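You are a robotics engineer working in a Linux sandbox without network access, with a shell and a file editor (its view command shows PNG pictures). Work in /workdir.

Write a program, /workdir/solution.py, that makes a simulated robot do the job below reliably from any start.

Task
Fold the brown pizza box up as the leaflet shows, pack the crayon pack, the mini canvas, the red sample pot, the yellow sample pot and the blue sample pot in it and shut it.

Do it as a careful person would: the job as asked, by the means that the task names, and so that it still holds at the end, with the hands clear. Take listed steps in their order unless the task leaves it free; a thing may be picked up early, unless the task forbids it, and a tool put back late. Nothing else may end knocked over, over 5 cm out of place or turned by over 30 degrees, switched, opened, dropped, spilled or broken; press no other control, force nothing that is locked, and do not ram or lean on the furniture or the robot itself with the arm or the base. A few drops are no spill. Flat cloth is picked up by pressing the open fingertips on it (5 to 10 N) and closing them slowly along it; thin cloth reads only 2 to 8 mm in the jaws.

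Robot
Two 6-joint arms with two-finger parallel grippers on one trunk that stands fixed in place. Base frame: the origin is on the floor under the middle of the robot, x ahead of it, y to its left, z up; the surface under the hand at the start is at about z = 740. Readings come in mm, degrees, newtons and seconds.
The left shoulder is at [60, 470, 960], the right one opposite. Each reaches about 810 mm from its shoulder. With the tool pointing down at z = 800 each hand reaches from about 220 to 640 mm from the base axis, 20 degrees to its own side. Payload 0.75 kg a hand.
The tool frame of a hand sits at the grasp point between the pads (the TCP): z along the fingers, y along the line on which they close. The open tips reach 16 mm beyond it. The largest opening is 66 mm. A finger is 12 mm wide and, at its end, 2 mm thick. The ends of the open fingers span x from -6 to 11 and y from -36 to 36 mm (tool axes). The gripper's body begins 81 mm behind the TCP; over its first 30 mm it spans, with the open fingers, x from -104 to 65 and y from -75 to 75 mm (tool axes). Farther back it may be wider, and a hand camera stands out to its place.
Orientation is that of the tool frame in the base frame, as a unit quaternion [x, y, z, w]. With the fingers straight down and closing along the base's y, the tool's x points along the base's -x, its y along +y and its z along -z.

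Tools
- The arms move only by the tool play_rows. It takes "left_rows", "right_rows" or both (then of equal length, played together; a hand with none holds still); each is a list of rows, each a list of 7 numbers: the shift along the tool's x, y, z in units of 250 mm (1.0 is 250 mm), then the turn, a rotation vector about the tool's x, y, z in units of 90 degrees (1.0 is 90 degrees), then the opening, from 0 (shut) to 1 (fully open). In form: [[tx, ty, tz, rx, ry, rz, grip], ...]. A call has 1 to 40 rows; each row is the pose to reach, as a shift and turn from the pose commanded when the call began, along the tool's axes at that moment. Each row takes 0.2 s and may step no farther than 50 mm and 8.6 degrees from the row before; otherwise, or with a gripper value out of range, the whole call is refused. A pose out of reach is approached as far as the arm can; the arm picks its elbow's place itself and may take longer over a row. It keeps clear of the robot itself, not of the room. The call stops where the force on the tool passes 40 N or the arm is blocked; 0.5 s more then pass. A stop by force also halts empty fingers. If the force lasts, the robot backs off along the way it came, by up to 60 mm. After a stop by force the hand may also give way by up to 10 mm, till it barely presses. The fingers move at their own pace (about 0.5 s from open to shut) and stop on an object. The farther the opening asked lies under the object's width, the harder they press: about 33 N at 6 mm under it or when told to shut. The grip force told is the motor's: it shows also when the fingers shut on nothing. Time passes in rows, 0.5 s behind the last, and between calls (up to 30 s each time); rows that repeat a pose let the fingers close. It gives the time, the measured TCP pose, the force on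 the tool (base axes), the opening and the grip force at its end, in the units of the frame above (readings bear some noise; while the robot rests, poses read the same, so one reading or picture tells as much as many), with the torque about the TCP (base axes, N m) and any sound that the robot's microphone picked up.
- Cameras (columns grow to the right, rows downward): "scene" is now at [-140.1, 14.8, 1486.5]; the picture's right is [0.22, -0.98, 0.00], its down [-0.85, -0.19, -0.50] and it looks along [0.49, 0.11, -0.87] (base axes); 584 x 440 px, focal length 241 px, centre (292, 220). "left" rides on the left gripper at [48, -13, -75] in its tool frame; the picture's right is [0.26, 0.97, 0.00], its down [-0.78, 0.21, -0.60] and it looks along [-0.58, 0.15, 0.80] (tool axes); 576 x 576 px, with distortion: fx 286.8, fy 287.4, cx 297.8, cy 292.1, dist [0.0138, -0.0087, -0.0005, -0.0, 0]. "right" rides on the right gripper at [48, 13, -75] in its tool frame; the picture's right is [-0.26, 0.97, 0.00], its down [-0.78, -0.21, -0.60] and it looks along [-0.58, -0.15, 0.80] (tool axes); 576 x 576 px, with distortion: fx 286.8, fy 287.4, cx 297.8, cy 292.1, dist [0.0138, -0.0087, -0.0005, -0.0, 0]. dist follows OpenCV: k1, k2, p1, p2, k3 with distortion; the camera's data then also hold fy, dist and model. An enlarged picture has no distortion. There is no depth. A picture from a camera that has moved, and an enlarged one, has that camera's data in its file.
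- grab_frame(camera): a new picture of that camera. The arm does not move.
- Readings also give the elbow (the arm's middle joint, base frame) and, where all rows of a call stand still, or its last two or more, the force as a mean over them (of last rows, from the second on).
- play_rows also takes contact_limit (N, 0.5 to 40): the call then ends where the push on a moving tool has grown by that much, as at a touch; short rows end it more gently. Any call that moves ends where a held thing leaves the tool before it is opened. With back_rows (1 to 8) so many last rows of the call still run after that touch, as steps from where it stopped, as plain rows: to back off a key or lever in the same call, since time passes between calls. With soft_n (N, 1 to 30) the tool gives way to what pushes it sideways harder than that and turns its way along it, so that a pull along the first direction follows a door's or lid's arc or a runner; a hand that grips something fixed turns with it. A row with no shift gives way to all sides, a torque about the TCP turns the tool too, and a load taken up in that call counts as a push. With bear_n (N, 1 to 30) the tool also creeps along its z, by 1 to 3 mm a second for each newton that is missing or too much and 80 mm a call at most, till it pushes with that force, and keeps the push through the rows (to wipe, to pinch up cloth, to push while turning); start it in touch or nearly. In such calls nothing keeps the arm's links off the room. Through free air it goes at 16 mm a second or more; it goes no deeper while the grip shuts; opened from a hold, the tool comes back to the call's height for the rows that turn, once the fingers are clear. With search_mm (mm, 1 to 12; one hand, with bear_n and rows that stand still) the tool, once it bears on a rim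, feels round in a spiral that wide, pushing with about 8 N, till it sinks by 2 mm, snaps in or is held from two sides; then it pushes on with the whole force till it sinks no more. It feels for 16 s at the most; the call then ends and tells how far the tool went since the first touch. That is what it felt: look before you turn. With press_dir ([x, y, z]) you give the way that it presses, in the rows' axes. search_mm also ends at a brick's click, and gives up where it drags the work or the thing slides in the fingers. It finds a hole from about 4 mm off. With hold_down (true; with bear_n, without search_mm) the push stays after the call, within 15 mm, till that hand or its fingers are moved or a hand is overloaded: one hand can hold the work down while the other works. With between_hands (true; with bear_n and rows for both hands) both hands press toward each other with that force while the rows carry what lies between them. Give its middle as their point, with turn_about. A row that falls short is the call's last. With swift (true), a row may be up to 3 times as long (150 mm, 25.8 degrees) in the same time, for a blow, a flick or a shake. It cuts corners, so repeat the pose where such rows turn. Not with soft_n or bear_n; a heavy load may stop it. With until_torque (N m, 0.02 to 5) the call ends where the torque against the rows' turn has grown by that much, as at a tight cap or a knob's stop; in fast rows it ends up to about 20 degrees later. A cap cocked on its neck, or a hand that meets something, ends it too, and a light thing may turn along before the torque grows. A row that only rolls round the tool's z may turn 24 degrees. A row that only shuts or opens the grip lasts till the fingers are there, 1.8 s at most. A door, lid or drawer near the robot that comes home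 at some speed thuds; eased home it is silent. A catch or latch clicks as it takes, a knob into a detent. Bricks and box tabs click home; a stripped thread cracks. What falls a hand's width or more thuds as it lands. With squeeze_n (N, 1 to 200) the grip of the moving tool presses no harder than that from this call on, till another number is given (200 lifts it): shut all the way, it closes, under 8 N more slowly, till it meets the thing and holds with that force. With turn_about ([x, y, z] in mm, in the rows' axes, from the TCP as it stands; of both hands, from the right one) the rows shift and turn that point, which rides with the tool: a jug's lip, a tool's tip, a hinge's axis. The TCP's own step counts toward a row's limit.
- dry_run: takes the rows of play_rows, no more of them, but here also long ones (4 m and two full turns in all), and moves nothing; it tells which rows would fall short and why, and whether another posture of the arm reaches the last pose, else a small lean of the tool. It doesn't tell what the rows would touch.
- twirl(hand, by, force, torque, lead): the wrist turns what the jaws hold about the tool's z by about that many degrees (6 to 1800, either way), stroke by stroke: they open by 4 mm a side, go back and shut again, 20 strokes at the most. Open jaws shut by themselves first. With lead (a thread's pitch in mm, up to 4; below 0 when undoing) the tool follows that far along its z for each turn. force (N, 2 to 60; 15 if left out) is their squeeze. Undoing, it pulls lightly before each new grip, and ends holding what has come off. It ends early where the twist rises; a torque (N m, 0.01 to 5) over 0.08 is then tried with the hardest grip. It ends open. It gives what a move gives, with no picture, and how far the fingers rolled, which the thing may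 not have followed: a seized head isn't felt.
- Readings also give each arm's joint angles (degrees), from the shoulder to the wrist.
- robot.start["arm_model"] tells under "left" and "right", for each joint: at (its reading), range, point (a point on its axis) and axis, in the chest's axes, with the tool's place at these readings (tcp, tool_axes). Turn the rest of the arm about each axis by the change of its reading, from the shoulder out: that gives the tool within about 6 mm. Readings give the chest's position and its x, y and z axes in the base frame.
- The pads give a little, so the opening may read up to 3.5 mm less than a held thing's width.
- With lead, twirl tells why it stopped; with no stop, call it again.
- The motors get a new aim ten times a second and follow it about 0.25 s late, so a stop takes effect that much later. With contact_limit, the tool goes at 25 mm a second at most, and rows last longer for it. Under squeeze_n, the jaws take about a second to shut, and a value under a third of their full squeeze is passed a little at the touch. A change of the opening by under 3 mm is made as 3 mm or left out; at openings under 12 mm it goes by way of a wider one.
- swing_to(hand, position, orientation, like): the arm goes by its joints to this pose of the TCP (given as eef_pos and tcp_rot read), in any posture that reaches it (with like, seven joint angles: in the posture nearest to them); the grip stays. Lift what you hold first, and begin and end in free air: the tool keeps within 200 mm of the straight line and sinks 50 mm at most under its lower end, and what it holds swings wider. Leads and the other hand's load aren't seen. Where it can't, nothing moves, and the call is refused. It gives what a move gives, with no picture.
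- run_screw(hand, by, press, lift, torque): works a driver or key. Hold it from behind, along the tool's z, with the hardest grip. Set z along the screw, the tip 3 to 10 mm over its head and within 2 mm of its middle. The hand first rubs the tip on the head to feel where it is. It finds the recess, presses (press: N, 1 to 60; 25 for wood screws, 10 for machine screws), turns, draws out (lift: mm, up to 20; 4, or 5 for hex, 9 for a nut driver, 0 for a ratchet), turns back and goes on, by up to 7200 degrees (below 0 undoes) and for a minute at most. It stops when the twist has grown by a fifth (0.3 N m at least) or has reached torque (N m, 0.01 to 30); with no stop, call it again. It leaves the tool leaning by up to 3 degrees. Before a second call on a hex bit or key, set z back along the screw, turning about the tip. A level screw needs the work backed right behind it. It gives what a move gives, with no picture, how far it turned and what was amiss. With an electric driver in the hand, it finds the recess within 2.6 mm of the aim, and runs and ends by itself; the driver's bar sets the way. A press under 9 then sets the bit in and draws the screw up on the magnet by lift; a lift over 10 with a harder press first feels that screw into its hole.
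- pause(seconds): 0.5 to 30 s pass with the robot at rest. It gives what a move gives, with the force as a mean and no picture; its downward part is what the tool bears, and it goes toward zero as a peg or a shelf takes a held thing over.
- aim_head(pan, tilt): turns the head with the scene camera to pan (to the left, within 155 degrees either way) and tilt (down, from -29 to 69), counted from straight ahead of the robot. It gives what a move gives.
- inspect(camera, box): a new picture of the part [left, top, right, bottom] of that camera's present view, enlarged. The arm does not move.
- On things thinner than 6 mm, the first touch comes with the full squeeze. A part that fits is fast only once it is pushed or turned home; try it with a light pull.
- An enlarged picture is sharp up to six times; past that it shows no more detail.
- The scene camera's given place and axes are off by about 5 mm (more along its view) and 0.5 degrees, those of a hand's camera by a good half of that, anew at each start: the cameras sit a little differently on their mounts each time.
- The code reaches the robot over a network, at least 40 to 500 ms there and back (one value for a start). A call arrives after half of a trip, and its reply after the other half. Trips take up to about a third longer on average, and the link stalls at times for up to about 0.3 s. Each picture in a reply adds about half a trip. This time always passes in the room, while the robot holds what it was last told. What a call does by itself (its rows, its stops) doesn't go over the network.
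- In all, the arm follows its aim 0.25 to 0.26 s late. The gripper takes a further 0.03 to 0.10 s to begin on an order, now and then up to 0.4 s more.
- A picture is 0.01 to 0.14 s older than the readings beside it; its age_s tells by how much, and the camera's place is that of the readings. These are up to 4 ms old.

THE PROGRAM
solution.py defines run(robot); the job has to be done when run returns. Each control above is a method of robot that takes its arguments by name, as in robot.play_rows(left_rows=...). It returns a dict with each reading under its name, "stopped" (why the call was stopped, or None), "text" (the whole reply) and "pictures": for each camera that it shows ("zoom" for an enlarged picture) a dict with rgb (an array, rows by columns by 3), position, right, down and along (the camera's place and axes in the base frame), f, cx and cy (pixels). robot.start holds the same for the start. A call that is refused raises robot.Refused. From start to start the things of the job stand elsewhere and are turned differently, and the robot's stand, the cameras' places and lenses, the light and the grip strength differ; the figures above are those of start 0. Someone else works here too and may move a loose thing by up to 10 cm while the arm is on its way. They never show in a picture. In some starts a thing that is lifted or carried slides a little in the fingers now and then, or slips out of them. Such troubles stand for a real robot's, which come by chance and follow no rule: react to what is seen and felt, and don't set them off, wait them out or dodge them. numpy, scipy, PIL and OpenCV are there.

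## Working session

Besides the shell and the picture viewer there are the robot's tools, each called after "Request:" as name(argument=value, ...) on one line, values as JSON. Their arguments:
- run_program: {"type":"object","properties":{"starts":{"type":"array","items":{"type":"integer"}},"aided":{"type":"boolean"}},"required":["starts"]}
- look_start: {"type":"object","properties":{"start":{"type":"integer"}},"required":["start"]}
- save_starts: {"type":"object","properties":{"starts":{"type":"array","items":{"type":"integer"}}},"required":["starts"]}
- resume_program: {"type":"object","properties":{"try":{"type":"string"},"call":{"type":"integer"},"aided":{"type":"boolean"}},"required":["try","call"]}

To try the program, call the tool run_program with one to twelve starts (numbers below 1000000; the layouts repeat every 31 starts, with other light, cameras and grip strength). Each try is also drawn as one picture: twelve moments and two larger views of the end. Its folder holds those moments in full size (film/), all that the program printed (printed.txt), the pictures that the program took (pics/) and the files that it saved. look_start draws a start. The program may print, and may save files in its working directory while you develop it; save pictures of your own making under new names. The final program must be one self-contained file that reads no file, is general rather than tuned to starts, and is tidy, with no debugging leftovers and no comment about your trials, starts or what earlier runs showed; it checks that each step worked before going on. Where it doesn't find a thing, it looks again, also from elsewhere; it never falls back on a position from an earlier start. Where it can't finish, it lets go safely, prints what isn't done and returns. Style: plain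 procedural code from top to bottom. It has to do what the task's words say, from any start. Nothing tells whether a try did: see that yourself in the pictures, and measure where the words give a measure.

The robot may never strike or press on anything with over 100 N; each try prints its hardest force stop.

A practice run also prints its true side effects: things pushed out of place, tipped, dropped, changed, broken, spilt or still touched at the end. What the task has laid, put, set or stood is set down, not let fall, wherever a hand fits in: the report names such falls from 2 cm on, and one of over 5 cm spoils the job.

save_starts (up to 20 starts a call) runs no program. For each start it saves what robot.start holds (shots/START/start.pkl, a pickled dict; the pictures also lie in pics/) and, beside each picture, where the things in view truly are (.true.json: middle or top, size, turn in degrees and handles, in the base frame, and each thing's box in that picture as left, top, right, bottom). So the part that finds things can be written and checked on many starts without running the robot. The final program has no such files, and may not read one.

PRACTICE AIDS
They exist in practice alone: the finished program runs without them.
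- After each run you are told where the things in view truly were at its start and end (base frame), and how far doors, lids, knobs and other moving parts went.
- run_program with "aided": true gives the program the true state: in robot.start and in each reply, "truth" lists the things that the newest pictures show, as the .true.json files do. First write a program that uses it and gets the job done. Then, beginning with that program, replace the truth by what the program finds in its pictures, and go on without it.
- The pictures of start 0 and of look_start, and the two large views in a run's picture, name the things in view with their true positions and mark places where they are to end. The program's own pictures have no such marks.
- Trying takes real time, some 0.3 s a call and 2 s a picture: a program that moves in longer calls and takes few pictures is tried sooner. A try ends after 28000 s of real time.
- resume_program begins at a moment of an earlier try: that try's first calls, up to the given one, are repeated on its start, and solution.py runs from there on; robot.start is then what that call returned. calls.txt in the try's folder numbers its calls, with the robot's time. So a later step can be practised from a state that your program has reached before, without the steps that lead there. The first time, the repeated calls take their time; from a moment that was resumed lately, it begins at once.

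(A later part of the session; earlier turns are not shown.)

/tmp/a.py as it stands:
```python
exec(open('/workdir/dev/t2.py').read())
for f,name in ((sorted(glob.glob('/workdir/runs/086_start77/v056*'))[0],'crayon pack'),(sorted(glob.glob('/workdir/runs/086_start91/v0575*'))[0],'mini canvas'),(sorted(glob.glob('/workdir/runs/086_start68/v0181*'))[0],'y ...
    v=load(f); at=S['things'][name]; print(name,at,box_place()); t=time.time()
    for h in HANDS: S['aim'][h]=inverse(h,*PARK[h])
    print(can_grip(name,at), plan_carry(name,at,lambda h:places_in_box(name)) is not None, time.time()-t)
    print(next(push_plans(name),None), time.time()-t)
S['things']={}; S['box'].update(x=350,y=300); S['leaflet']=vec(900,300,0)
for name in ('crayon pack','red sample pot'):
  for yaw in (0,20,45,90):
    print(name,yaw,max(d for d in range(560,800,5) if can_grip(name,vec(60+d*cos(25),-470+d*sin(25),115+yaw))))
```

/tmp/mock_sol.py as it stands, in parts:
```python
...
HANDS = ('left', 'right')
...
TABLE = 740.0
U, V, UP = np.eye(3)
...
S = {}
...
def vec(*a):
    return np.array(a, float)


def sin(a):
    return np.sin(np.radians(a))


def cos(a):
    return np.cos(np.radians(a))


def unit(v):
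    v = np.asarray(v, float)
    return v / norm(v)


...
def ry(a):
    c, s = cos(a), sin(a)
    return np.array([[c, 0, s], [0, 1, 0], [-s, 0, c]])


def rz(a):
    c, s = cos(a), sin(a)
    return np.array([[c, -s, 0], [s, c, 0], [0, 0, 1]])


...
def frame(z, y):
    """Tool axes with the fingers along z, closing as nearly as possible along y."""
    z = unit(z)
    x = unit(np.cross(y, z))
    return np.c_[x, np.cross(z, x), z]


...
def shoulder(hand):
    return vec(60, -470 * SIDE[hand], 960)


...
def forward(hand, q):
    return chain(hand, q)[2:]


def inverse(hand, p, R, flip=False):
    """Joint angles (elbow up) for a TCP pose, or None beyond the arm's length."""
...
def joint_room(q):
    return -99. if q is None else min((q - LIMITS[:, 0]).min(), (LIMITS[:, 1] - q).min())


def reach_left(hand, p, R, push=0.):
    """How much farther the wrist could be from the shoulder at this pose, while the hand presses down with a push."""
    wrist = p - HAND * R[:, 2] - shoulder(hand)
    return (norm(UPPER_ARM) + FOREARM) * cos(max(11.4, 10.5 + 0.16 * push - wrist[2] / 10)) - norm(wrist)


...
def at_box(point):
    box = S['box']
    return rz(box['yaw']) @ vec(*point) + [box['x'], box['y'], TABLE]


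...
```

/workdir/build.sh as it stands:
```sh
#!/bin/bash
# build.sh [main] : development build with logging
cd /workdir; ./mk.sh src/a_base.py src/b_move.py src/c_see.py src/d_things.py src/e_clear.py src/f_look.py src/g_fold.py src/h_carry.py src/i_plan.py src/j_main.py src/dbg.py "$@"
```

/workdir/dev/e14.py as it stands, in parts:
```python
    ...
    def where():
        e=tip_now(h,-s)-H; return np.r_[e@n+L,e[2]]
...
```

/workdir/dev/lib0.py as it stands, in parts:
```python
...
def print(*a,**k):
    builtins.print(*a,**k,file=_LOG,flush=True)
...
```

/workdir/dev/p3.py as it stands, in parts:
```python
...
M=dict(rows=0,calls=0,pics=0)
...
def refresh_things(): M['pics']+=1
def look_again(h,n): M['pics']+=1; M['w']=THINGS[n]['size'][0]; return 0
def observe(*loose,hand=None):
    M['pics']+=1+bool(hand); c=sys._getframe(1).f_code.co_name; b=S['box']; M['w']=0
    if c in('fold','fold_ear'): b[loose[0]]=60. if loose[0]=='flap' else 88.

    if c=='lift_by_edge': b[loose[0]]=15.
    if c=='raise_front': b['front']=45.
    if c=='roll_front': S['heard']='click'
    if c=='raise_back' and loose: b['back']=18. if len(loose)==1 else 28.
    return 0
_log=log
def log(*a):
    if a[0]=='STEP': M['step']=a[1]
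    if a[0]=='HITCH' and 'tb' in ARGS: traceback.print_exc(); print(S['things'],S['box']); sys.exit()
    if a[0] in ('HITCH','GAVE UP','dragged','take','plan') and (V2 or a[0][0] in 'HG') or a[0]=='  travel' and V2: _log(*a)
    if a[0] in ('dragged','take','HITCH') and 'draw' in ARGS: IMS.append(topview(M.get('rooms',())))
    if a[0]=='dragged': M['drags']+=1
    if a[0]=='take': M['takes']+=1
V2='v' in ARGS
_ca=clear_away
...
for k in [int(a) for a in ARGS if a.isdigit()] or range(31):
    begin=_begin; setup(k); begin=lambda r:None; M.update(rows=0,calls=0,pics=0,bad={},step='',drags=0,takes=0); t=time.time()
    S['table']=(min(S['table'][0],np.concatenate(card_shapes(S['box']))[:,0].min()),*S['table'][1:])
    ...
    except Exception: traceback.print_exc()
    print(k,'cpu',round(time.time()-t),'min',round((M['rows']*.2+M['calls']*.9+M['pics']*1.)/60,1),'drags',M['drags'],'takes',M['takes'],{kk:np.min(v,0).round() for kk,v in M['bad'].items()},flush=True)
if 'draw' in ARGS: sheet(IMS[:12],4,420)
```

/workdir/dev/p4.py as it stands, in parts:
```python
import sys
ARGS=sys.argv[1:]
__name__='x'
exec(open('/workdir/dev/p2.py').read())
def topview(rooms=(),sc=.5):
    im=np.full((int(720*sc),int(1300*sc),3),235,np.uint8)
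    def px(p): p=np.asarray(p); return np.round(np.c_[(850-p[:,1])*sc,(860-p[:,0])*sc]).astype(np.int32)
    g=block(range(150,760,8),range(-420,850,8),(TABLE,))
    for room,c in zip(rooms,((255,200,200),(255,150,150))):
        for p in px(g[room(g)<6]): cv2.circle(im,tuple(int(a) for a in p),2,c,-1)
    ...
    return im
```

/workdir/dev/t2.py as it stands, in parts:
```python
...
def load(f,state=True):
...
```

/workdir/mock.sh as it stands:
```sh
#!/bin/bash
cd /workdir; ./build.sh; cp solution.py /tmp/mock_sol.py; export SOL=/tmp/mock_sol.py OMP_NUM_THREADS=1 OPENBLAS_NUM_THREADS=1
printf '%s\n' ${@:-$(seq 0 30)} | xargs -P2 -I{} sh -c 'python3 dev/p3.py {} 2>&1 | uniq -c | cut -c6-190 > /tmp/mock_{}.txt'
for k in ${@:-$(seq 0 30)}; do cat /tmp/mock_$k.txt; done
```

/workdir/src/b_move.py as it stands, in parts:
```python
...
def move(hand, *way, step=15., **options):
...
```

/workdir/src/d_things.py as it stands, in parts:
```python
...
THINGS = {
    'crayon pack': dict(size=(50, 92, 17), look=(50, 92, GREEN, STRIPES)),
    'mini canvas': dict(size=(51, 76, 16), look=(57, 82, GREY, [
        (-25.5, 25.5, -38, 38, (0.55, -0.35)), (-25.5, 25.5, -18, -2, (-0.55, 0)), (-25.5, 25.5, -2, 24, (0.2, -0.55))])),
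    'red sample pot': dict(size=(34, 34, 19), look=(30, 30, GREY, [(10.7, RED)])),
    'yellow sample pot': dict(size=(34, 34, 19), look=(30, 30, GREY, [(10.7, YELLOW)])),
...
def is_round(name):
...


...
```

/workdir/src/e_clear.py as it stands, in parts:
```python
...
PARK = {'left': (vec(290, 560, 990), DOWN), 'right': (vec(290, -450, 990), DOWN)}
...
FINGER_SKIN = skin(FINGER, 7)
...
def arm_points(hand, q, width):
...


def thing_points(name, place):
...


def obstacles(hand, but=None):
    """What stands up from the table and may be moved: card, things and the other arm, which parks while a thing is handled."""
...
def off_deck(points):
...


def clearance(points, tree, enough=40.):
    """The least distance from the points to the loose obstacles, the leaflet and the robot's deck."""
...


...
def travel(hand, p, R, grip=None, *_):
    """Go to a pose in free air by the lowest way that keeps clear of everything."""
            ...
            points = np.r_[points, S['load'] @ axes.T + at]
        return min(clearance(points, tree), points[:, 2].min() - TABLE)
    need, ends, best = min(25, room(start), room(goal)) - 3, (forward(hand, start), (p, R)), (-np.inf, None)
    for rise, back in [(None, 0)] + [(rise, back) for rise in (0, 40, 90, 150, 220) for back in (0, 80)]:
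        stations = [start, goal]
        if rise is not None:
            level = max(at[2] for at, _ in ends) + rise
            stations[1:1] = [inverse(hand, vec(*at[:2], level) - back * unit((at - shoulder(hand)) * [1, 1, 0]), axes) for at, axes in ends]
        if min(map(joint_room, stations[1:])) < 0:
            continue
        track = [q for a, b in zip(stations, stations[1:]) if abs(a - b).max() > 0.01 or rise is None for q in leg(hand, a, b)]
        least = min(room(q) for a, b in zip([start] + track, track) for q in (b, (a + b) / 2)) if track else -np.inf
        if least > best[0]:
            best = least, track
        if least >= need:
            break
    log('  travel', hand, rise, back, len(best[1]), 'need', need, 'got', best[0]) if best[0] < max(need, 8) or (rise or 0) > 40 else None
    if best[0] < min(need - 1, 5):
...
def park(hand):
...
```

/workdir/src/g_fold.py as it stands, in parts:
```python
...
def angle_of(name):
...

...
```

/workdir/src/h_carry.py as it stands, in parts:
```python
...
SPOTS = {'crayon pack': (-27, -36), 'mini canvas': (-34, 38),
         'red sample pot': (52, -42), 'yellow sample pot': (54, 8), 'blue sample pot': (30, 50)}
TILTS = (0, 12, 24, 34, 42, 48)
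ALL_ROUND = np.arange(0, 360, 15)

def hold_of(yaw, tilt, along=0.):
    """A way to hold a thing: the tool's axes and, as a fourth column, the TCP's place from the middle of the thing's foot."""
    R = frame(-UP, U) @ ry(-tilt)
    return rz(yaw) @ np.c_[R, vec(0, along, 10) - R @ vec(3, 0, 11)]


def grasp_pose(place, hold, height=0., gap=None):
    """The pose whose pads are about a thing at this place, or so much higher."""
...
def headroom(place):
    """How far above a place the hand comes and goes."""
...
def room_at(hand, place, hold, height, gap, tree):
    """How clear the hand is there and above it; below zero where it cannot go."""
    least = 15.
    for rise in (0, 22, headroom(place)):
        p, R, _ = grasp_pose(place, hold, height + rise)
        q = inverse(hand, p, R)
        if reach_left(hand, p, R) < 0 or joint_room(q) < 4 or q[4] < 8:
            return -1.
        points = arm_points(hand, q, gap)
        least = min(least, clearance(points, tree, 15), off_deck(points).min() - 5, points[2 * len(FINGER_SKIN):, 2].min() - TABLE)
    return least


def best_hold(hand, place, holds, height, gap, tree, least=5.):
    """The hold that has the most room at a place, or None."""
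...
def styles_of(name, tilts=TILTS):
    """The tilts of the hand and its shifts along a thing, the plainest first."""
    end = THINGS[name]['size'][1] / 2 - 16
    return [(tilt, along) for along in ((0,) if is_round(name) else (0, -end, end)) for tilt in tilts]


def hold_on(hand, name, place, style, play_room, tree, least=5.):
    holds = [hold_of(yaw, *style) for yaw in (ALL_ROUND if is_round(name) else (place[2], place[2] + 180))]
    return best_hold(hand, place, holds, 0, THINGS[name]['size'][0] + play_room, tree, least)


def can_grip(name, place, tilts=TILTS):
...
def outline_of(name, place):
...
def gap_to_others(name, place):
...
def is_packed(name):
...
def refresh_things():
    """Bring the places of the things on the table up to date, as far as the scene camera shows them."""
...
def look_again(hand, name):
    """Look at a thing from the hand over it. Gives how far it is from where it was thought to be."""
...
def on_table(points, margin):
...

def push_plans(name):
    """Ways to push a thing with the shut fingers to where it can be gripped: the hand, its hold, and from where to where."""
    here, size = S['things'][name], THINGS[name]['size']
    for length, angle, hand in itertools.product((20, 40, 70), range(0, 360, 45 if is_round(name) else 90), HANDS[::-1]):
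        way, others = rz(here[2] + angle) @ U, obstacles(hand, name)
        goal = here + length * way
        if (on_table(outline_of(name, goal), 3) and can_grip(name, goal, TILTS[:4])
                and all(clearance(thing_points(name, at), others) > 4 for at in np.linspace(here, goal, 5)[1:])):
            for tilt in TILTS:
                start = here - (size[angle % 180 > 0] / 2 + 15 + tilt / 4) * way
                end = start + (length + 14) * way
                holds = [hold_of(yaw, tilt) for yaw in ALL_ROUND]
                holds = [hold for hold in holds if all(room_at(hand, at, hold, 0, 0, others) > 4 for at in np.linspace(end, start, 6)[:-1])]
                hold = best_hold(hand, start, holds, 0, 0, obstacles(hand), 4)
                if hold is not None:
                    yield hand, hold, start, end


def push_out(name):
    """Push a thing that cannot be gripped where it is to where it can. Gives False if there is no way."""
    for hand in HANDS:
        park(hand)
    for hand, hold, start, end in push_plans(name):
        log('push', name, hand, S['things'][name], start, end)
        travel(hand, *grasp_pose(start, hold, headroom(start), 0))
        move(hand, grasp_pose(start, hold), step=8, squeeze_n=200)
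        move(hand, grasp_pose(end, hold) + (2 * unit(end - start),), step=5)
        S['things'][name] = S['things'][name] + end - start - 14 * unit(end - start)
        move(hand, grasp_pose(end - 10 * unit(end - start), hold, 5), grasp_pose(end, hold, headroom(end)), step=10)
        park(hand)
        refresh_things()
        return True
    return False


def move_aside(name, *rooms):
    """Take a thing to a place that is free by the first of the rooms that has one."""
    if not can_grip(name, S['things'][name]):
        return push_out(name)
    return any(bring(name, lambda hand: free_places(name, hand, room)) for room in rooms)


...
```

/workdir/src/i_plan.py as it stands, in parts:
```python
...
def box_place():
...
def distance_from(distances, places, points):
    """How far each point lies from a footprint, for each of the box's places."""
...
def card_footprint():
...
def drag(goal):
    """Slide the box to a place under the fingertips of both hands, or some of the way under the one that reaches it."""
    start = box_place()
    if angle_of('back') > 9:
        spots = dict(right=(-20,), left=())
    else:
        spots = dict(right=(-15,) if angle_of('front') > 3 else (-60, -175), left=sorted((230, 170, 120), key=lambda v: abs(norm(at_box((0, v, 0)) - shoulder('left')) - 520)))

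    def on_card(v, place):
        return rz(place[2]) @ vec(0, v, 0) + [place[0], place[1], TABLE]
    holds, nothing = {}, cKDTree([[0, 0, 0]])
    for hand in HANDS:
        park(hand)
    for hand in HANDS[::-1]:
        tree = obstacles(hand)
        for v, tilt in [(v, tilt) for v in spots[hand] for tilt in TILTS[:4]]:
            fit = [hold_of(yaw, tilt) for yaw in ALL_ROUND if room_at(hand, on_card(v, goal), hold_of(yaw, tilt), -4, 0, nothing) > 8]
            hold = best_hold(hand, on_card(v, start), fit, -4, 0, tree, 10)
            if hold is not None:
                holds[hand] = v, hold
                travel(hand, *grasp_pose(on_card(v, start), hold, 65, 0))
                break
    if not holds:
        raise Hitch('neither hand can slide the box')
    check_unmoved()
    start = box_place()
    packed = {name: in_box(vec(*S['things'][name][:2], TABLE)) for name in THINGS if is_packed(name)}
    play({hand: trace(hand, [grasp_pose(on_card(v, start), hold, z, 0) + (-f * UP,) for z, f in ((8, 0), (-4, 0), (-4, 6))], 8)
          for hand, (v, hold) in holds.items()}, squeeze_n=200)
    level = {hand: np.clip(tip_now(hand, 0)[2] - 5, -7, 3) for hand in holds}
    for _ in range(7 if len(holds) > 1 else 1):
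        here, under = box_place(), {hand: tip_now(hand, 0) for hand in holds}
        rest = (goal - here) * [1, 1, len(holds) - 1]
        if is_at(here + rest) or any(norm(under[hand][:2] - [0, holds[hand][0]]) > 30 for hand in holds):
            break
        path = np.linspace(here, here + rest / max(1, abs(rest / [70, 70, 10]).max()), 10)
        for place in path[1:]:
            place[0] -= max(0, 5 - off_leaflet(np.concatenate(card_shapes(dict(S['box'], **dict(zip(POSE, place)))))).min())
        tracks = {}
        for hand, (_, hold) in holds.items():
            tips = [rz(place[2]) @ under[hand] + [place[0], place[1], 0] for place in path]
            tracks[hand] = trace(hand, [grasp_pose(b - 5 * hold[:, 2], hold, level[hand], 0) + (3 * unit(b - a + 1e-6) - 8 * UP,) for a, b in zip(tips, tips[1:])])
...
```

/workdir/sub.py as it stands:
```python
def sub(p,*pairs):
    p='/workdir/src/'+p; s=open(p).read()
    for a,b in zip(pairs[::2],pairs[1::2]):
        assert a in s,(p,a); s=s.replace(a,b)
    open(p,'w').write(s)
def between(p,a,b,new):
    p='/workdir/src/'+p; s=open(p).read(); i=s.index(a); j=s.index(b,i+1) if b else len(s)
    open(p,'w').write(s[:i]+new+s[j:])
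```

View /workdir/pics/a.png

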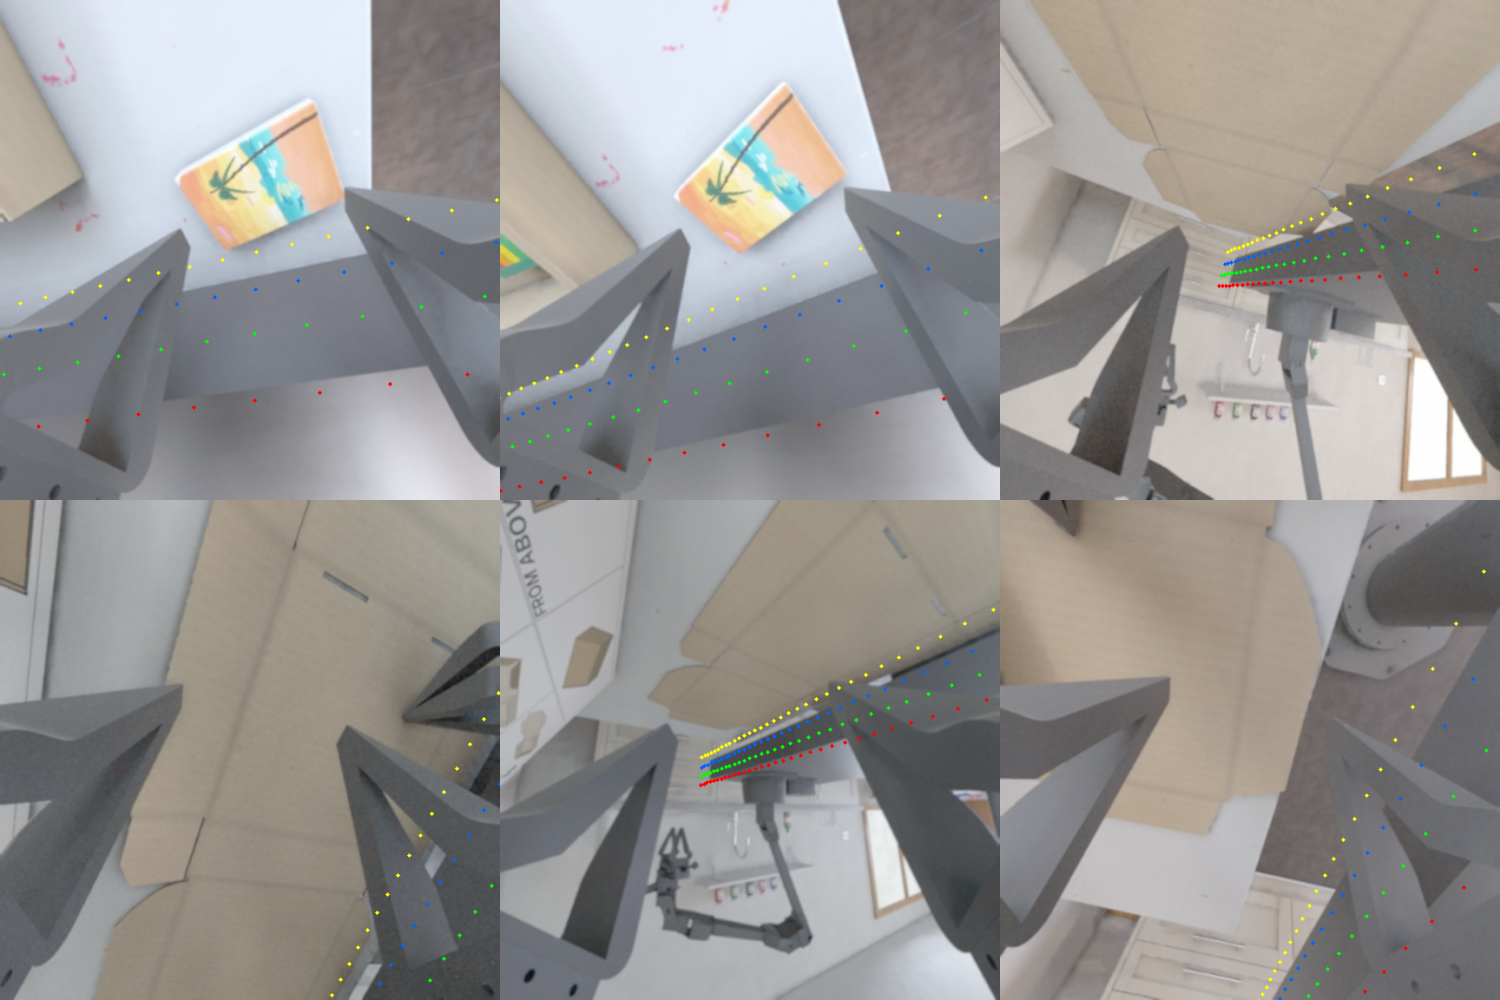

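```bash
cd /workdir; python3 - <<'E'
exec(open('/workdir/sub.py').read())
sub('h_carry.py',"def hold_of(yaw, tilt, along=0.):","def hold_of(yaw, tilt, along=0., roll=0.):",
"""    R = frame(-UP, U) @ ry(-tilt)
    return rz(yaw) @ np.c_[R, vec(0, along, 10) - R""","""    R = ry(roll) @ frame(-UP, U) @ ry(-tilt)
    return rz(yaw) @ np.c_[R, vec(0, along, 10 + abs(roll) / 4) - R""",
"""    \"\"\"The tilts of the hand and its shifts along a thing, the plainest first.\"\"\"
    end = THINGS[name]['size'][1] / 2 - 16
    return [(tilt, along) for along in ((0,) if is_round(name) else (0, -end, end)) for tilt in tilts]
""","""    \"\"\"The hand's tilts, its shifts along a thing and its rolls, the plainest first.\"\"\"
    end = THINGS[name]['size'][1] / 2 - 16
    odd = itertools.product((0, -10, 10), (0, -end, end), tilts) if not is_round(name) else itertools.product((0,), (0,), tilts)
    return [(tilt, along, roll) for roll, along, tilt in odd if not roll or tilt < 20]
""","off_deck(points).min() - 5, points","off_deck(points).min() - 1, points")
sub('h_carry.py',"""    odd = itertools.product((0, -10, 10), (0, -end, end), tilts) if not is_round(name) else itertools.product((0,), (0,), tilts)
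    return [(tilt, along, roll) for roll, along, tilt in odd if not roll or tilt < 20]
""","""    rolls, alongs = ((0,), (0,)) if is_round(name) else ((0, -10, 10), (0, -end, end))
    return [(tilt, along, roll) for roll in rolls for along in alongs for tilt in tilts if not roll or tilt < 20]
""")
s=open('dev/p3.py').read()
s=s.replace("def look_again(h,n): M['pics']+=1; M['w']=THINGS[n]['size'][0]; return 0","""def look_again(h,n):
    M['pics']+=1; M['w']=THINGS[n]['size'][0]
    if MV and not is_packed(n) and n not in M['moved'] and len(M['moved'])<2 and M['rng'].random()<.4 and M.get('last')!=n:
        for _ in range(30):
            a=M['rng'].uniform(0,360); new=S['things'][n]+M['rng'].uniform(40,95)*vec(cos(a),sin(a),0)+vec(0,0,M['rng'].uniform(-12,12)); o=outline_of(n,new)
            if on_table(o,3) and o[:,0].min()>185 and gap_to_others(n,new)>5 and distance_from(card_footprint(),box_place()[None],o).min()>5:
                M['moved'][n]=new.round(); S['things'][n]=new; return 50
    M['last']=n
    return 0
MV=int(os.environ.get('MV',0))""")
s=s.replace("drags=0,takes=0)","drags=0,takes=0,pushes=0,moved={},rng=np.random.default_rng(k+100*MV))").replace("    if a[0]=='take': M['takes']+=1","    if a[0]=='take': M['takes']+=1\n    if a[0]=='push': M['pushes']+=1").replace("'takes',M['takes'],","'takes',M['takes'],'pushes',M['pushes'],list(M['moved'].values()),")
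s=s.replace("'dragged','take','plan')","'dragged','take','plan','push')")
open('dev/p3.py','w').write(s)
E
./build.sh; python3 /tmp/a.py | head -14; time ./mock.sh
```

```text
crayon pack [ 670.1 -109.2  123.2] [387.9 -47.8  -0.3]
True True 0.12420511245727539
('right', array([[-0.6, -0.5,  0.6, -5.3],
       [-0.3,  0.9,  0.4, -3.1],
       [-0.7,  0. , -0.7, 19.6]]), array([ 698.6, -152.7,  123.2]), array([ 680. , -124.3,  123.2])) 0.28170108795166016
mini canvas [ 223.6 -216.5   13.2] [356.4 -39.2  -8.1]
False False 0.48543715476989746
None 3.574960947036743
yellow sample pot [480.6 -60.4   0. ] [382.3  97.2  -8.5]
True False 0.6276721954345703
('right', array([[ 0.7, -0.7, -0.1, -0.5],
       [-0.7, -0.7,  0.1,  0.5],
       [-0.2,  0. , -1. , 21.4]]), array([455.9, -85.2,   0. ]), array([479.9, -61.1,   0. ])) 1.4054341316223145
crayon pack [ 401.  -128.   267.5] [375.6 174.4  10.4]
Still running in the background as job /tmp/bash_jobs.1000/33e18fafa2dc (pid 13541).
```

```bash
cd /workdir; cat > /tmp/b.py <<'E'
exec(open('/workdir/dev/t2.py').read())
v=load(sorted(glob.glob('/workdir/runs/086_start91/v0575*'))[0]); name='mini canvas'; here=S['things'][name]
for h in HANDS: S['aim'][h]=inverse(h,*PARK[h])
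tree=obstacles('right',name)
for st_ in styles_of(name):
  if st_[2]:
    for yaw in (here[2],here[2]+180):
        hold=hold_of(yaw,*st_); p,R,_=grasp_pose(here,hold); q=inverse('right',p,R); pts=arm_points('right',q,64); i=off_deck(pts).argmin()
        if off_deck(pts).min()>-8: print(st_,round(yaw),round(room_at('right',here,hold,0,64,tree),1),q.round(),pts[i],i,2*len(FINGER_SKIN))
E
python3 /tmp/b.py; cat /tmp/mock_{0..30}.txt
```

```text
(0, 0, -10) 193 -5.2 [ 53.  23. 125.  10.  40. -58.] [ 170.8 -198.1  818.7] 5 604
(12, 0, -10) 193 -1.5 [ 47.  20. 131.  29.  33. -80.] [ 174.5 -210.   823.6] 5 604
(12, -22.0, -10) 193 -6.5 [ 50.  22. 128.  29.  34. -76.] [ 169.5 -188.6  823.6] 5 604
(0, 22.0, -10) 193 -0.2 [ 50.  21. 128.  10.  39. -61.] [ 175.8 -219.5  818.7] 5 604
(12, 22.0, -10) 193 3.5 [ 43.  19. 134.  29.  33. -84.] [ 179.5 -231.5  823.6] 5 604
(0, 0, 10) 13 -5.0 [ 52.  22. 126.  10.  40. 121.] [ 171.  -199.   818.7] 309 604
(12, 0, 10) 13 -8.7 [ 58.  26. 119.  -2.  50. 135.] [ 167.3 -188.4  811.5] 309 604
(0, -22.0, 10) 13 0.1 [ 49.  21. 129.   9.  39. 118.] [ 176.1 -220.5  818.7] 309 604
(12, -22.0, 10) 13 -3.7 [ 55.  24. 123.  -3.  48. 133.] [ 172.3 -209.8  811.5] 309 604
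 1 0 cpu 16 min 19.4 drags 2 takes 9 pushes 0 [] {}
 1 1 cpu 14 min 17.0 drags 1 takes 5 pushes 0 [] {('pack', 'right', 'carry'): array([88., -4., 11.])}
 1 2 cpu 17 min 20.0 drags 2 takes 9 pushes 0 [] {}
26 HITCH pack neither hand can slide the box
 1 GAVE UP not all things are packed (neither hand can slide the box)
 1 Not done: not all things are packed (neither hand can slide the box)
 1 3 cpu 213 min 18.4 drags 2 takes 6 pushes 0 [] {}
 1 4 cpu 15 min 17.7 drags 3 takes 5 pushes 0 [] {}
26 HITCH pack the crayon pack cannot be taken
 1 GAVE UP not all things are packed (the crayon pack cannot be taken)
 1 Not done: not all things are packed (the crayon pack cannot be taken)
 1 5 cpu 85 min 21.1 drags 8 takes 7 pushes 0 [] {('pack', 'right', 'carry'): array([118.,  -3.,  11.])}
 1 6 cpu 21 min 19.4 drags 3 takes 8 pushes 0 [] {}
 1 7 cpu 24 min 19.0 drags 2 takes 7 pushes 0 [] {}
 1 8 cpu 24 min 18.7 drags 3 takes 7 pushes 0 [] {}
 1 9 cpu 23 min 19.6 drags 3 takes 9 pushes 0 [] {}
 1 10 cpu 19 min 17.8 drags 1 takes 7 pushes 0 [] {}
26 HITCH pack the crayon pack cannot be taken
 1 GAVE UP not all things are packed (the crayon pack cannot be taken)
 1 Not done: not all things are packed (the crayon pack cannot be taken)
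 1 11 cpu 98 min 21.5 drags 9 takes 7 pushes 0 [] {('pack', 'right', 'carry'): array([61., -9.,  9.])}
 1 12 cpu 19 min 19.8 drags 2 takes 9 pushes 0 [] {}
 1 13 cpu 24 min 19.3 drags 3 takes 7 pushes 1 [] {('pack', 'right', 'carry'): array([118.,  -5.,  10.])}
 1 14 cpu 15 min 17.0 drags 1 takes 5 pushes 0 [] {}
 1 15 cpu 18 min 19.5 drags 3 takes 8 pushes 0 [] {}
 1 16 cpu 18 min 19.2 drags 4 takes 6 pushes 0 [] {}
 1 17 cpu 15 min 18.0 drags 2 takes 6 pushes 0 [] {}
 1 18 cpu 15 min 19.0 drags 3 takes 7 pushes 0 [] {}
 1 19 cpu 15 min 18.8 drags 2 takes 8 pushes 0 [] {('pack', 'right', 'carry'): array([35., -9., 10.])}
 1 20 cpu 14 min 18.0 drags 2 takes 6 pushes 0 [] {}
 1 21 cpu 16 min 18.9 drags 2 takes 8 pushes 0 [] {}
 1 22 cpu 18 min 19.6 drags 3 takes 8 pushes 0 [] {}
 1 23 cpu 15 min 18.5 drags 2 takes 7 pushes 0 [] {}
 1 24 cpu 16 min 19.5 drags 3 takes 8 pushes 0 [] {('pack', 'right', 'carry'): array([115.,  -5.,  10.])}
 1 25 cpu 17 min 19.8 drags 4 takes 7 pushes 0 [] {('pack', 'left', 'carry'): array([132., -12.,   8.])}
 1 26 cpu 17 min 20.4 drags 2 takes 9 pushes 0 [] {('pack', 'left', 'carry'): array([125.,  -3.,  16.]), ('pack', 'left', 'park'): array([159.,  -9.,  19.]), ('pack', 'right', 'carry'):
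 1 27 cpu 13 min 17.4 drags 2 takes 5 pushes 0 [] {}
 1 28 cpu 26 min 23.6 drags 7 takes 11 pushes 0 [] {}
 1 30 cpu 17 min 19.0 drags 2 takes 7 pushes 0 [] {}
```

```bash
cd /workdir; pkill -f p3.py; export OMP_NUM_THREADS=1; (timeout 100 python3 dev/p3.py 3 v tb 2>&1 | grep -v "^  File\|^    " | cut -c1-220 | tail -14 > /tmp/o3 & timeout 100 python3 dev/p3.py 5 v tb 2>&1| grep -v "^  File\|^    "  | cut -c1-220 | tail -30 > /tmp/o5; wait); cat /tmp/o3; echo; cat /tmp/o5
```

```text
  travel left None 0 14 need 1.07 got 5.3
plan near wing [385.0 -50.0 -4.0] least 14
plan flap [385.0 -50.0 -4.0] least 14
plan back [385.0 -50.0 -4.0] least 15
plan pack [385.0 -50.0 -4.0] least 43
take crayon pack right height -0.0 width 50 tilt 0.0 off 30.0 to [355.6 -84.0 86.0]
plan pack [385.0 -50.0 -4.0] least 43
take mini canvas right height 0.0 width 51 tilt 12.0 off 0.0 to [353.7 -9.7 86.0]
plan pack [385.0 -50.0 -4.0] least 43
take red sample pot right height 0.0 width 34 tilt 0.0 off 0.0 to [433.9 -95.5 86.0]
plan pack [385.0 -50.0 -4.0] least 43
take yellow sample pot right height 0.0 width 34 tilt 0.0 off 0.0 to [439.4 -45.8 86.0]
plan pack [385.0 -50.0 -4.0] least 43
{'blue sample pot': array([529.,  -8.,  -5.]), 'crayon pack': array([355.6, -84. ,  86. ]), 'mini canvas': array([353.7,  -9.7,  86. ]), 'red sample pot': array([433.9, -95.5,  86. ]), 'yellow sample pot': array([439.4, 

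x.Hitch: the crayon pack cannot be taken
plan far side [304.0 65.0 5.0] (near side [390.0 70.0 0.0] 11) (far wing [380.0 -40.0 0.0] 12) least 5
take mini canvas right height -0.0 width 51 tilt 0.0 off 0.0 to [310.0 -224.0 -45.5]
take yellow sample pot right height 0.0 width 34 tilt 0.0 off 0.0 to [526.0 -200.0 0.0]
plan near side [304.0 65.0 5.0] (near side [385.0 40.0 -4.0] 9) (far wing [360.0 -35.0 -4.0] 11) least 8
take mini canvas right height 0.0 width 51 tilt 0.0 off 0.0 to [286.0 -248.0 90.0]
dragged (right left) [304.0 65.0 5.0] [385.0 40.0 -4.0] [385.0 40.0 -4.0]
plan near side [385.0 40.0 -4.0] (far wing [360.0 -35.0 -4.0] 11) least 8
plan far back ear [385.0 40.0 -4.0] (far wing [360.0 -35.0 -4.0] 11) least 8
plan near back ear [385.0 40.0 -4.0] (far wing [360.0 -35.0 -4.0] 11) least 8
plan far front ear [385.0 40.0 -4.0] (far wing [360.0 -35.0 -4.0] 11) least 8
plan near front ear [385.0 40.0 -4.0] (far wing [360.0 -35.0 -4.0] 11) least 8
plan front [385.0 40.0 -4.0] (far wing [360.0 -35.0 -4.0] 11) least 8
plan roll [385.0 40.0 -4.0] (far wing [360.0 -35.0 -4.0] 11) least 8
plan far wing [385.0 40.0 -4.0] (far wing [360.0 -35.0 -4.0] 11) least 8
dragged (right left) [385.0 40.0 -4.0] [360.0 -35.0 -4.0] [360.0 -35.0 -4.0]
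plan far wing [360.0 -35.0 -4.0] least 8
plan near wing [360.0 -35.0 -4.0] least 8
plan flap [360.0 -35.0 -4.0] least 14
plan back [360.0 -35.0 -4.0] least 38
plan pack [360.0 -35.0 -4.0] least 43
take mini canvas right height 0.0 width 51 tilt 0.0 off 0.0 to [328.7 5.3 86.0]
plan pack [360.0 -35.0 -4.0] least 43
take red sample pot right height 0.0 width 34 tilt 0.0 off 0.0 to [408.9 -80.5 86.0]
plan pack [360.0 -35.0 -4.0] least 43
take yellow sample pot right height -0.0 width 34 tilt 0.0 off 0.0 to [414.4 -30.8 86.0]
plan pack [360.0 -35.0 -4.0] least 43
take blue sample pot right height 0.0 width 34 tilt 0.0 off 0.0 to [393.4 12.8 86.0]
plan pack [360.0 -35.0 -4.0] least 43
{'crayon pack': array([ 632., -126., -135.]), 'mini canvas': array([328.7,   5.3,  86. ]), 'red sample pot': array([408.9, -80.5,  86. ]), 'yellow sample pot': array([414.4, -30.8,  86. ]), 'blue sample pot': array([393.
```

```bash
cd /workdir; python3 - <<'E'
exec(open('/workdir/sub.py').read())
sub('e_clear.py',"""        if min(map(joint_room, stations[1:])) < 0:
            continue""","""        if any(joint_room(q) < 2 or reach_left(hand, *forward(hand, q)) < -2 for q in stations[1:-1]):
            continue""")
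between('h_carry.py',"def push_plans(","def move_aside(",'''def push_plans(name):
    """Ways to push or draw a thing with the shut fingers to where it can be gripped: the hand, its hold, and from where to where."""
    here, size = S['things'][name], THINGS[name]['size']
    for length, angle, hand in itertools.product((20, 40, 70, 100), range(0, 360, 45 if is_round(name) else 90), HANDS[::-1]):
        way, tree = rz(here[2] + angle) @ U, obstacles(hand, name)
        goal, start = here + length * way, here - (size[angle % 180 > 0] / 2 + 15) * way
        if (on_table(outline_of(name, goal + 10 * way), 0) and can_grip(name, goal, TILTS[:4])
                and all(clearance(thing_points(name, at), tree) > 4 for at in np.linspace(here, goal + 10 * way, 6)[1:])):
            path = np.linspace(start, start + (length + 10) * way, 6)
            for tilt in TILTS:
                holds = [hold_of(yaw, tilt) for yaw in ALL_ROUND]
                hold = best_hold(hand, start, [hold for hold in holds if all(room_at(hand, at, hold, 4, 0, tree) > 4 for at in path)], 4, 0, tree, 4)
                if hold is not None:
                    yield hand, hold, start, path[-1]


def push_out(name):
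    """Push a thing that cannot be gripped where it is to where it can. Gives False if there is no way."""
    for hand, hold, start, end in push_plans(name):
        log('push', name, hand, S['things'][name], start, end)
        way = unit(end - start)
        park(HANDS[hand == 'left'])
        travel(hand, *grasp_pose(start, hold, headroom(start), 0))
        move(hand, grasp_pose(start, hold, 4), step=8, squeeze_n=200)
        move(hand, grasp_pose(end, hold, 4) + (2 * way,), step=5)
        S['things'][name] = S['things'][name] + end - start - 10 * way
        move(hand, grasp_pose(end - 5 * way, hold, 12), grasp_pose(end, hold, headroom(end)), step=10)
        park(hand)
        refresh_things()
        return True
    return False


''')
sub('h_carry.py',"""def hold_on(hand, name, place, style, play_room, tree, least=5.):
""","""def hold_on(hand, name, place, style, play_room, tree, least=4.):
""","off_deck(points).min() - 1, points","off_deck(points).min(), points")
sub('h_carry.py',"clearance(points, tree, 15), off_deck(points).min(), points","clearance(points, tree, 15), points")
sub('i_plan.py',"""        spots = dict(right=(-20,), left=())
    else:
        spots = dict(right=(-15,) if angle_of('front') > 3 else (-60, -175), left=sorted((230, 170, 120), key=lambda v: abs(norm(at_box((0, v, 0)) - shoulder('left')) - 520)))

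    def on_card(v, place):
        return rz(place[2]) @ vec(0, v, 0) + [place[0], place[1], TABLE]
""","""        spots = dict(right=[(0, -20), *SPOTS.values()], left=[])
    else:
        spots = dict(right=[(0, -15)] if angle_of('front') > 3 else [(0, -60), (0, -175)],
                     left=sorted([(0, 230), (0, 170), (0, 120)], key=lambda spot: abs(norm(at_box((*spot, 0)) - shoulder('left')) - 520)))

    def on_card(spot, place):
        return rz(place[2]) @ vec(*spot, 0) + [place[0], place[1], TABLE]
""","for v, tilt in [(v, tilt) for v in spots[hand] for tilt in TILTS[:4]]:","for spot, tilt in itertools.product(spots[hand], TILTS[:4]):",
"on_card(v, ","on_card(spot, ","holds[hand] = v, hold","holds[hand] = spot, hold","for hand, (v, hold) in holds","for hand, (spot, hold) in holds",
"under[hand][:2] - [0, holds[hand][0]]","under[hand][:2] - holds[hand][0]")
E
./build.sh; python3 /tmp/a.py | grep -v "^    " | head -12; (timeout 100 python3 dev/p3.py 3 v tb 2>&1 | grep -v "^  File\|^    " | cut -c1-220 > /tmp/o3 & timeout 100 python3 dev/p3.py 5 v tb 2>&1| grep -v "^  File\|^    "  | cut -c1-220 | tail -12 > /tmp/o5; wait); cat /tmp/o3; echo; cat /tmp/o5
```

```text
crayon pack [ 670.1 -109.2  123.2] [387.9 -47.8  -0.3]
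True True 0.07599997520446777
('right', array([[-0.6, -0.5,  0.6, -4.4],
mini canvas [ 223.6 -216.5   13.2] [356.4 -39.2  -8.1]
True True 0.27967023849487305
None 2.448076009750366
yellow sample pot [480.6 -60.4   0. ] [382.3  97.2  -8.5]
True False 0.9493992328643799
('right', array([[ 0.7, -0.7, -0.1, -0.5],
crayon pack [ 401.  -128.   267.5] [375.6 174.4  10.4]
True False 0.5803537368774414
('right', array([[-0.7, -0.7,  0. ,  2.1],
plan far side [381.0 171.0 9.0] (near side [380.0 110.0 -8.0] 7) (far wing [385.0 -45.0 0.0] 14) least 2
take crayon pack right height 0.0 width 50 tilt 24.0 off 0.0 to [262.0 -186.0 90.0]
take mini canvas right height 0.0 width 51 tilt 12.0 off 0.0 to [586.0 -162.0 -24.6]
plan near side [381.0 171.0 9.0] (near side [385.0 85.0 -4.0] 9) (far wing [385.0 -50.0 -4.0] 11) least 9
dragged (right left) [381.0 171.0 9.0] [385.0 85.0 -4.0] [385.0 85.0 -4.0]
plan near side [385.0 85.0 -4.0] (far wing [385.0 -50.0 -4.0] 11) least 9
plan far back ear [385.0 85.0 -4.0] (far wing [385.0 -50.0 -4.0] 11) least 11
plan near back ear [385.0 85.0 -4.0] (far wing [385.0 -50.0 -4.0] 11) least 11
plan far front ear [385.0 85.0 -4.0] (far wing [385.0 -50.0 -4.0] 11) least 11
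plan near front ear [385.0 85.0 -4.0] (far wing [385.0 -50.0 -4.0] 11) least 11
plan front [385.0 85.0 -4.0] (far wing [385.0 -50.0 -4.0] 11) least 11
plan roll [385.0 85.0 -4.0] (far wing [385.0 -50.0 -4.0] 11) least 11
plan far wing [385.0 85.0 -4.0] (far wing [385.0 -50.0 -4.0] 11) least 11
  travel left None 0 12 need 3.6 got 6.6
dragged (right left) [385.0 85.0 -4.0] [385.0 -50.0 -4.0] [385.0 -50.0 -4.0]
plan far wing [385.0 -50.0 -4.0] least 11
  travel left None 0 14 need 1.07 got 5.3
plan near wing [385.0 -50.0 -4.0] least 14
plan flap [385.0 -50.0 -4.0] least 14
plan back [385.0 -50.0 -4.0] least 15
plan pack [385.0 -50.0 -4.0] least 43
take crayon pack right height 0.0 width 50 tilt 0.0 off 0.0 to [355.6 -84.0 86.0]
plan pack [385.0 -50.0 -4.0] least 43
take mini canvas right height 0.0 width 51 tilt 12.0 off 0.0 to [353.7 -9.7 86.0]
plan pack [385.0 -50.0 -4.0] least 43
take red sample pot right height 0.0 width 34 tilt 0.0 off 0.0 to [433.9 -95.5 86.0]
plan pack [385.0 -50.0 -4.0] least 43
take yellow sample pot right height 0.0 width 34 tilt 0.0 off 0.0 to [439.4 -45.8 86.0]
plan pack [385.0 -50.0 -4.0] least 43
push blue sample pot right [529.0 -8.0 -5.0] [508.4 16.5 -5.0] [540.6 -21.8 -5.0]
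  travel right 220 80 29 need 14.0 got 10.3
plan pack [385.0 -50.0 -4.0] least 43
take blue sample pot right height 0.0 width 34 tilt 24.0 off 0.0 to [418.4 -2.2 86.0]
plan pack [385.0 -50.0 -4.0] least 43
plan lid [385.0 -50.0 -4.0] least 74
3 cpu 30 min 19.1 drags 2 takes 7 pushes 1 [] {}

take red sample pot right height 0.0 width 34 tilt 0.0 off 0.0 to [408.9 -80.5 86.0]
plan pack [360.0 -35.0 -4.0] least 43
take yellow sample pot right height -0.0 width 34 tilt 0.0 off 0.0 to [414.4 -30.8 86.0]
plan pack [360.0 -35.0 -4.0] least 43
take blue sample pot right height 0.0 width 34 tilt 0.0 off 0.0 to [393.4 12.8 86.0]
plan pack [360.0 -35.0 -4.0] least 43
push crayon pack right [632.0 -126.0 -135.0] [660.3 -97.7 -135.0] [624.9 -133.1 -135.0]
plan pack [360.0 -35.0 -4.0] least 43
take crayon pack right height -0.0 width 50 tilt 15.6 off 0.0 to [330.6 -69.0 86.0]
plan pack [360.0 -35.0 -4.0] least 43
plan lid [360.0 -35.0 -4.0] least 71
5 cpu 23 min 19.6 drags 2 takes 8 pushes 1 [] {}
```

```bash
cd /workdir; ls; wc -l src/*.py; cat build.sh mock.sh
```

```text
build.sh
dev
last.sh
lg.sh
mk.sh
mock.sh
old
pics
res.sh
runs
sheet.py
shots
solution.py
src
start0
stats.py
sub.py
sum.py
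tr.sh
   158 src/a_base.py
   152 src/b_move.py
   408 src/c_see.py
   108 src/d_things.py
    57 src/dbg.py
   140 src/e_clear.py
   164 src/f_look.py
   392 src/g_fold.py
   286 src/h_carry.py
   262 src/i_plan.py
    97 src/j_main.py
  2224 total
#!/bin/bash
# build.sh [main] : development build with logging
cd /workdir; ./mk.sh src/a_base.py src/b_move.py src/c_see.py src/d_things.py src/e_clear.py src/f_look.py src/g_fold.py src/h_carry.py src/i_plan.py src/j_main.py src/dbg.py "$@"
#!/bin/bash
cd /workdir; ./build.sh; cp solution.py /tmp/mock_sol.py; export SOL=/tmp/mock_sol.py OMP_NUM_THREADS=1 OPENBLAS_NUM_THREADS=1
printf '%s\n' ${@:-$(seq 0 30)} | xargs -P2 -I{} sh -c 'python3 dev/p3.py {} 2>&1 | uniq -c | cut -c6-190 > /tmp/mock_{}.txt'
for k in ${@:-$(seq 0 30)}; do cat /tmp/mock_$k.txt; done
```

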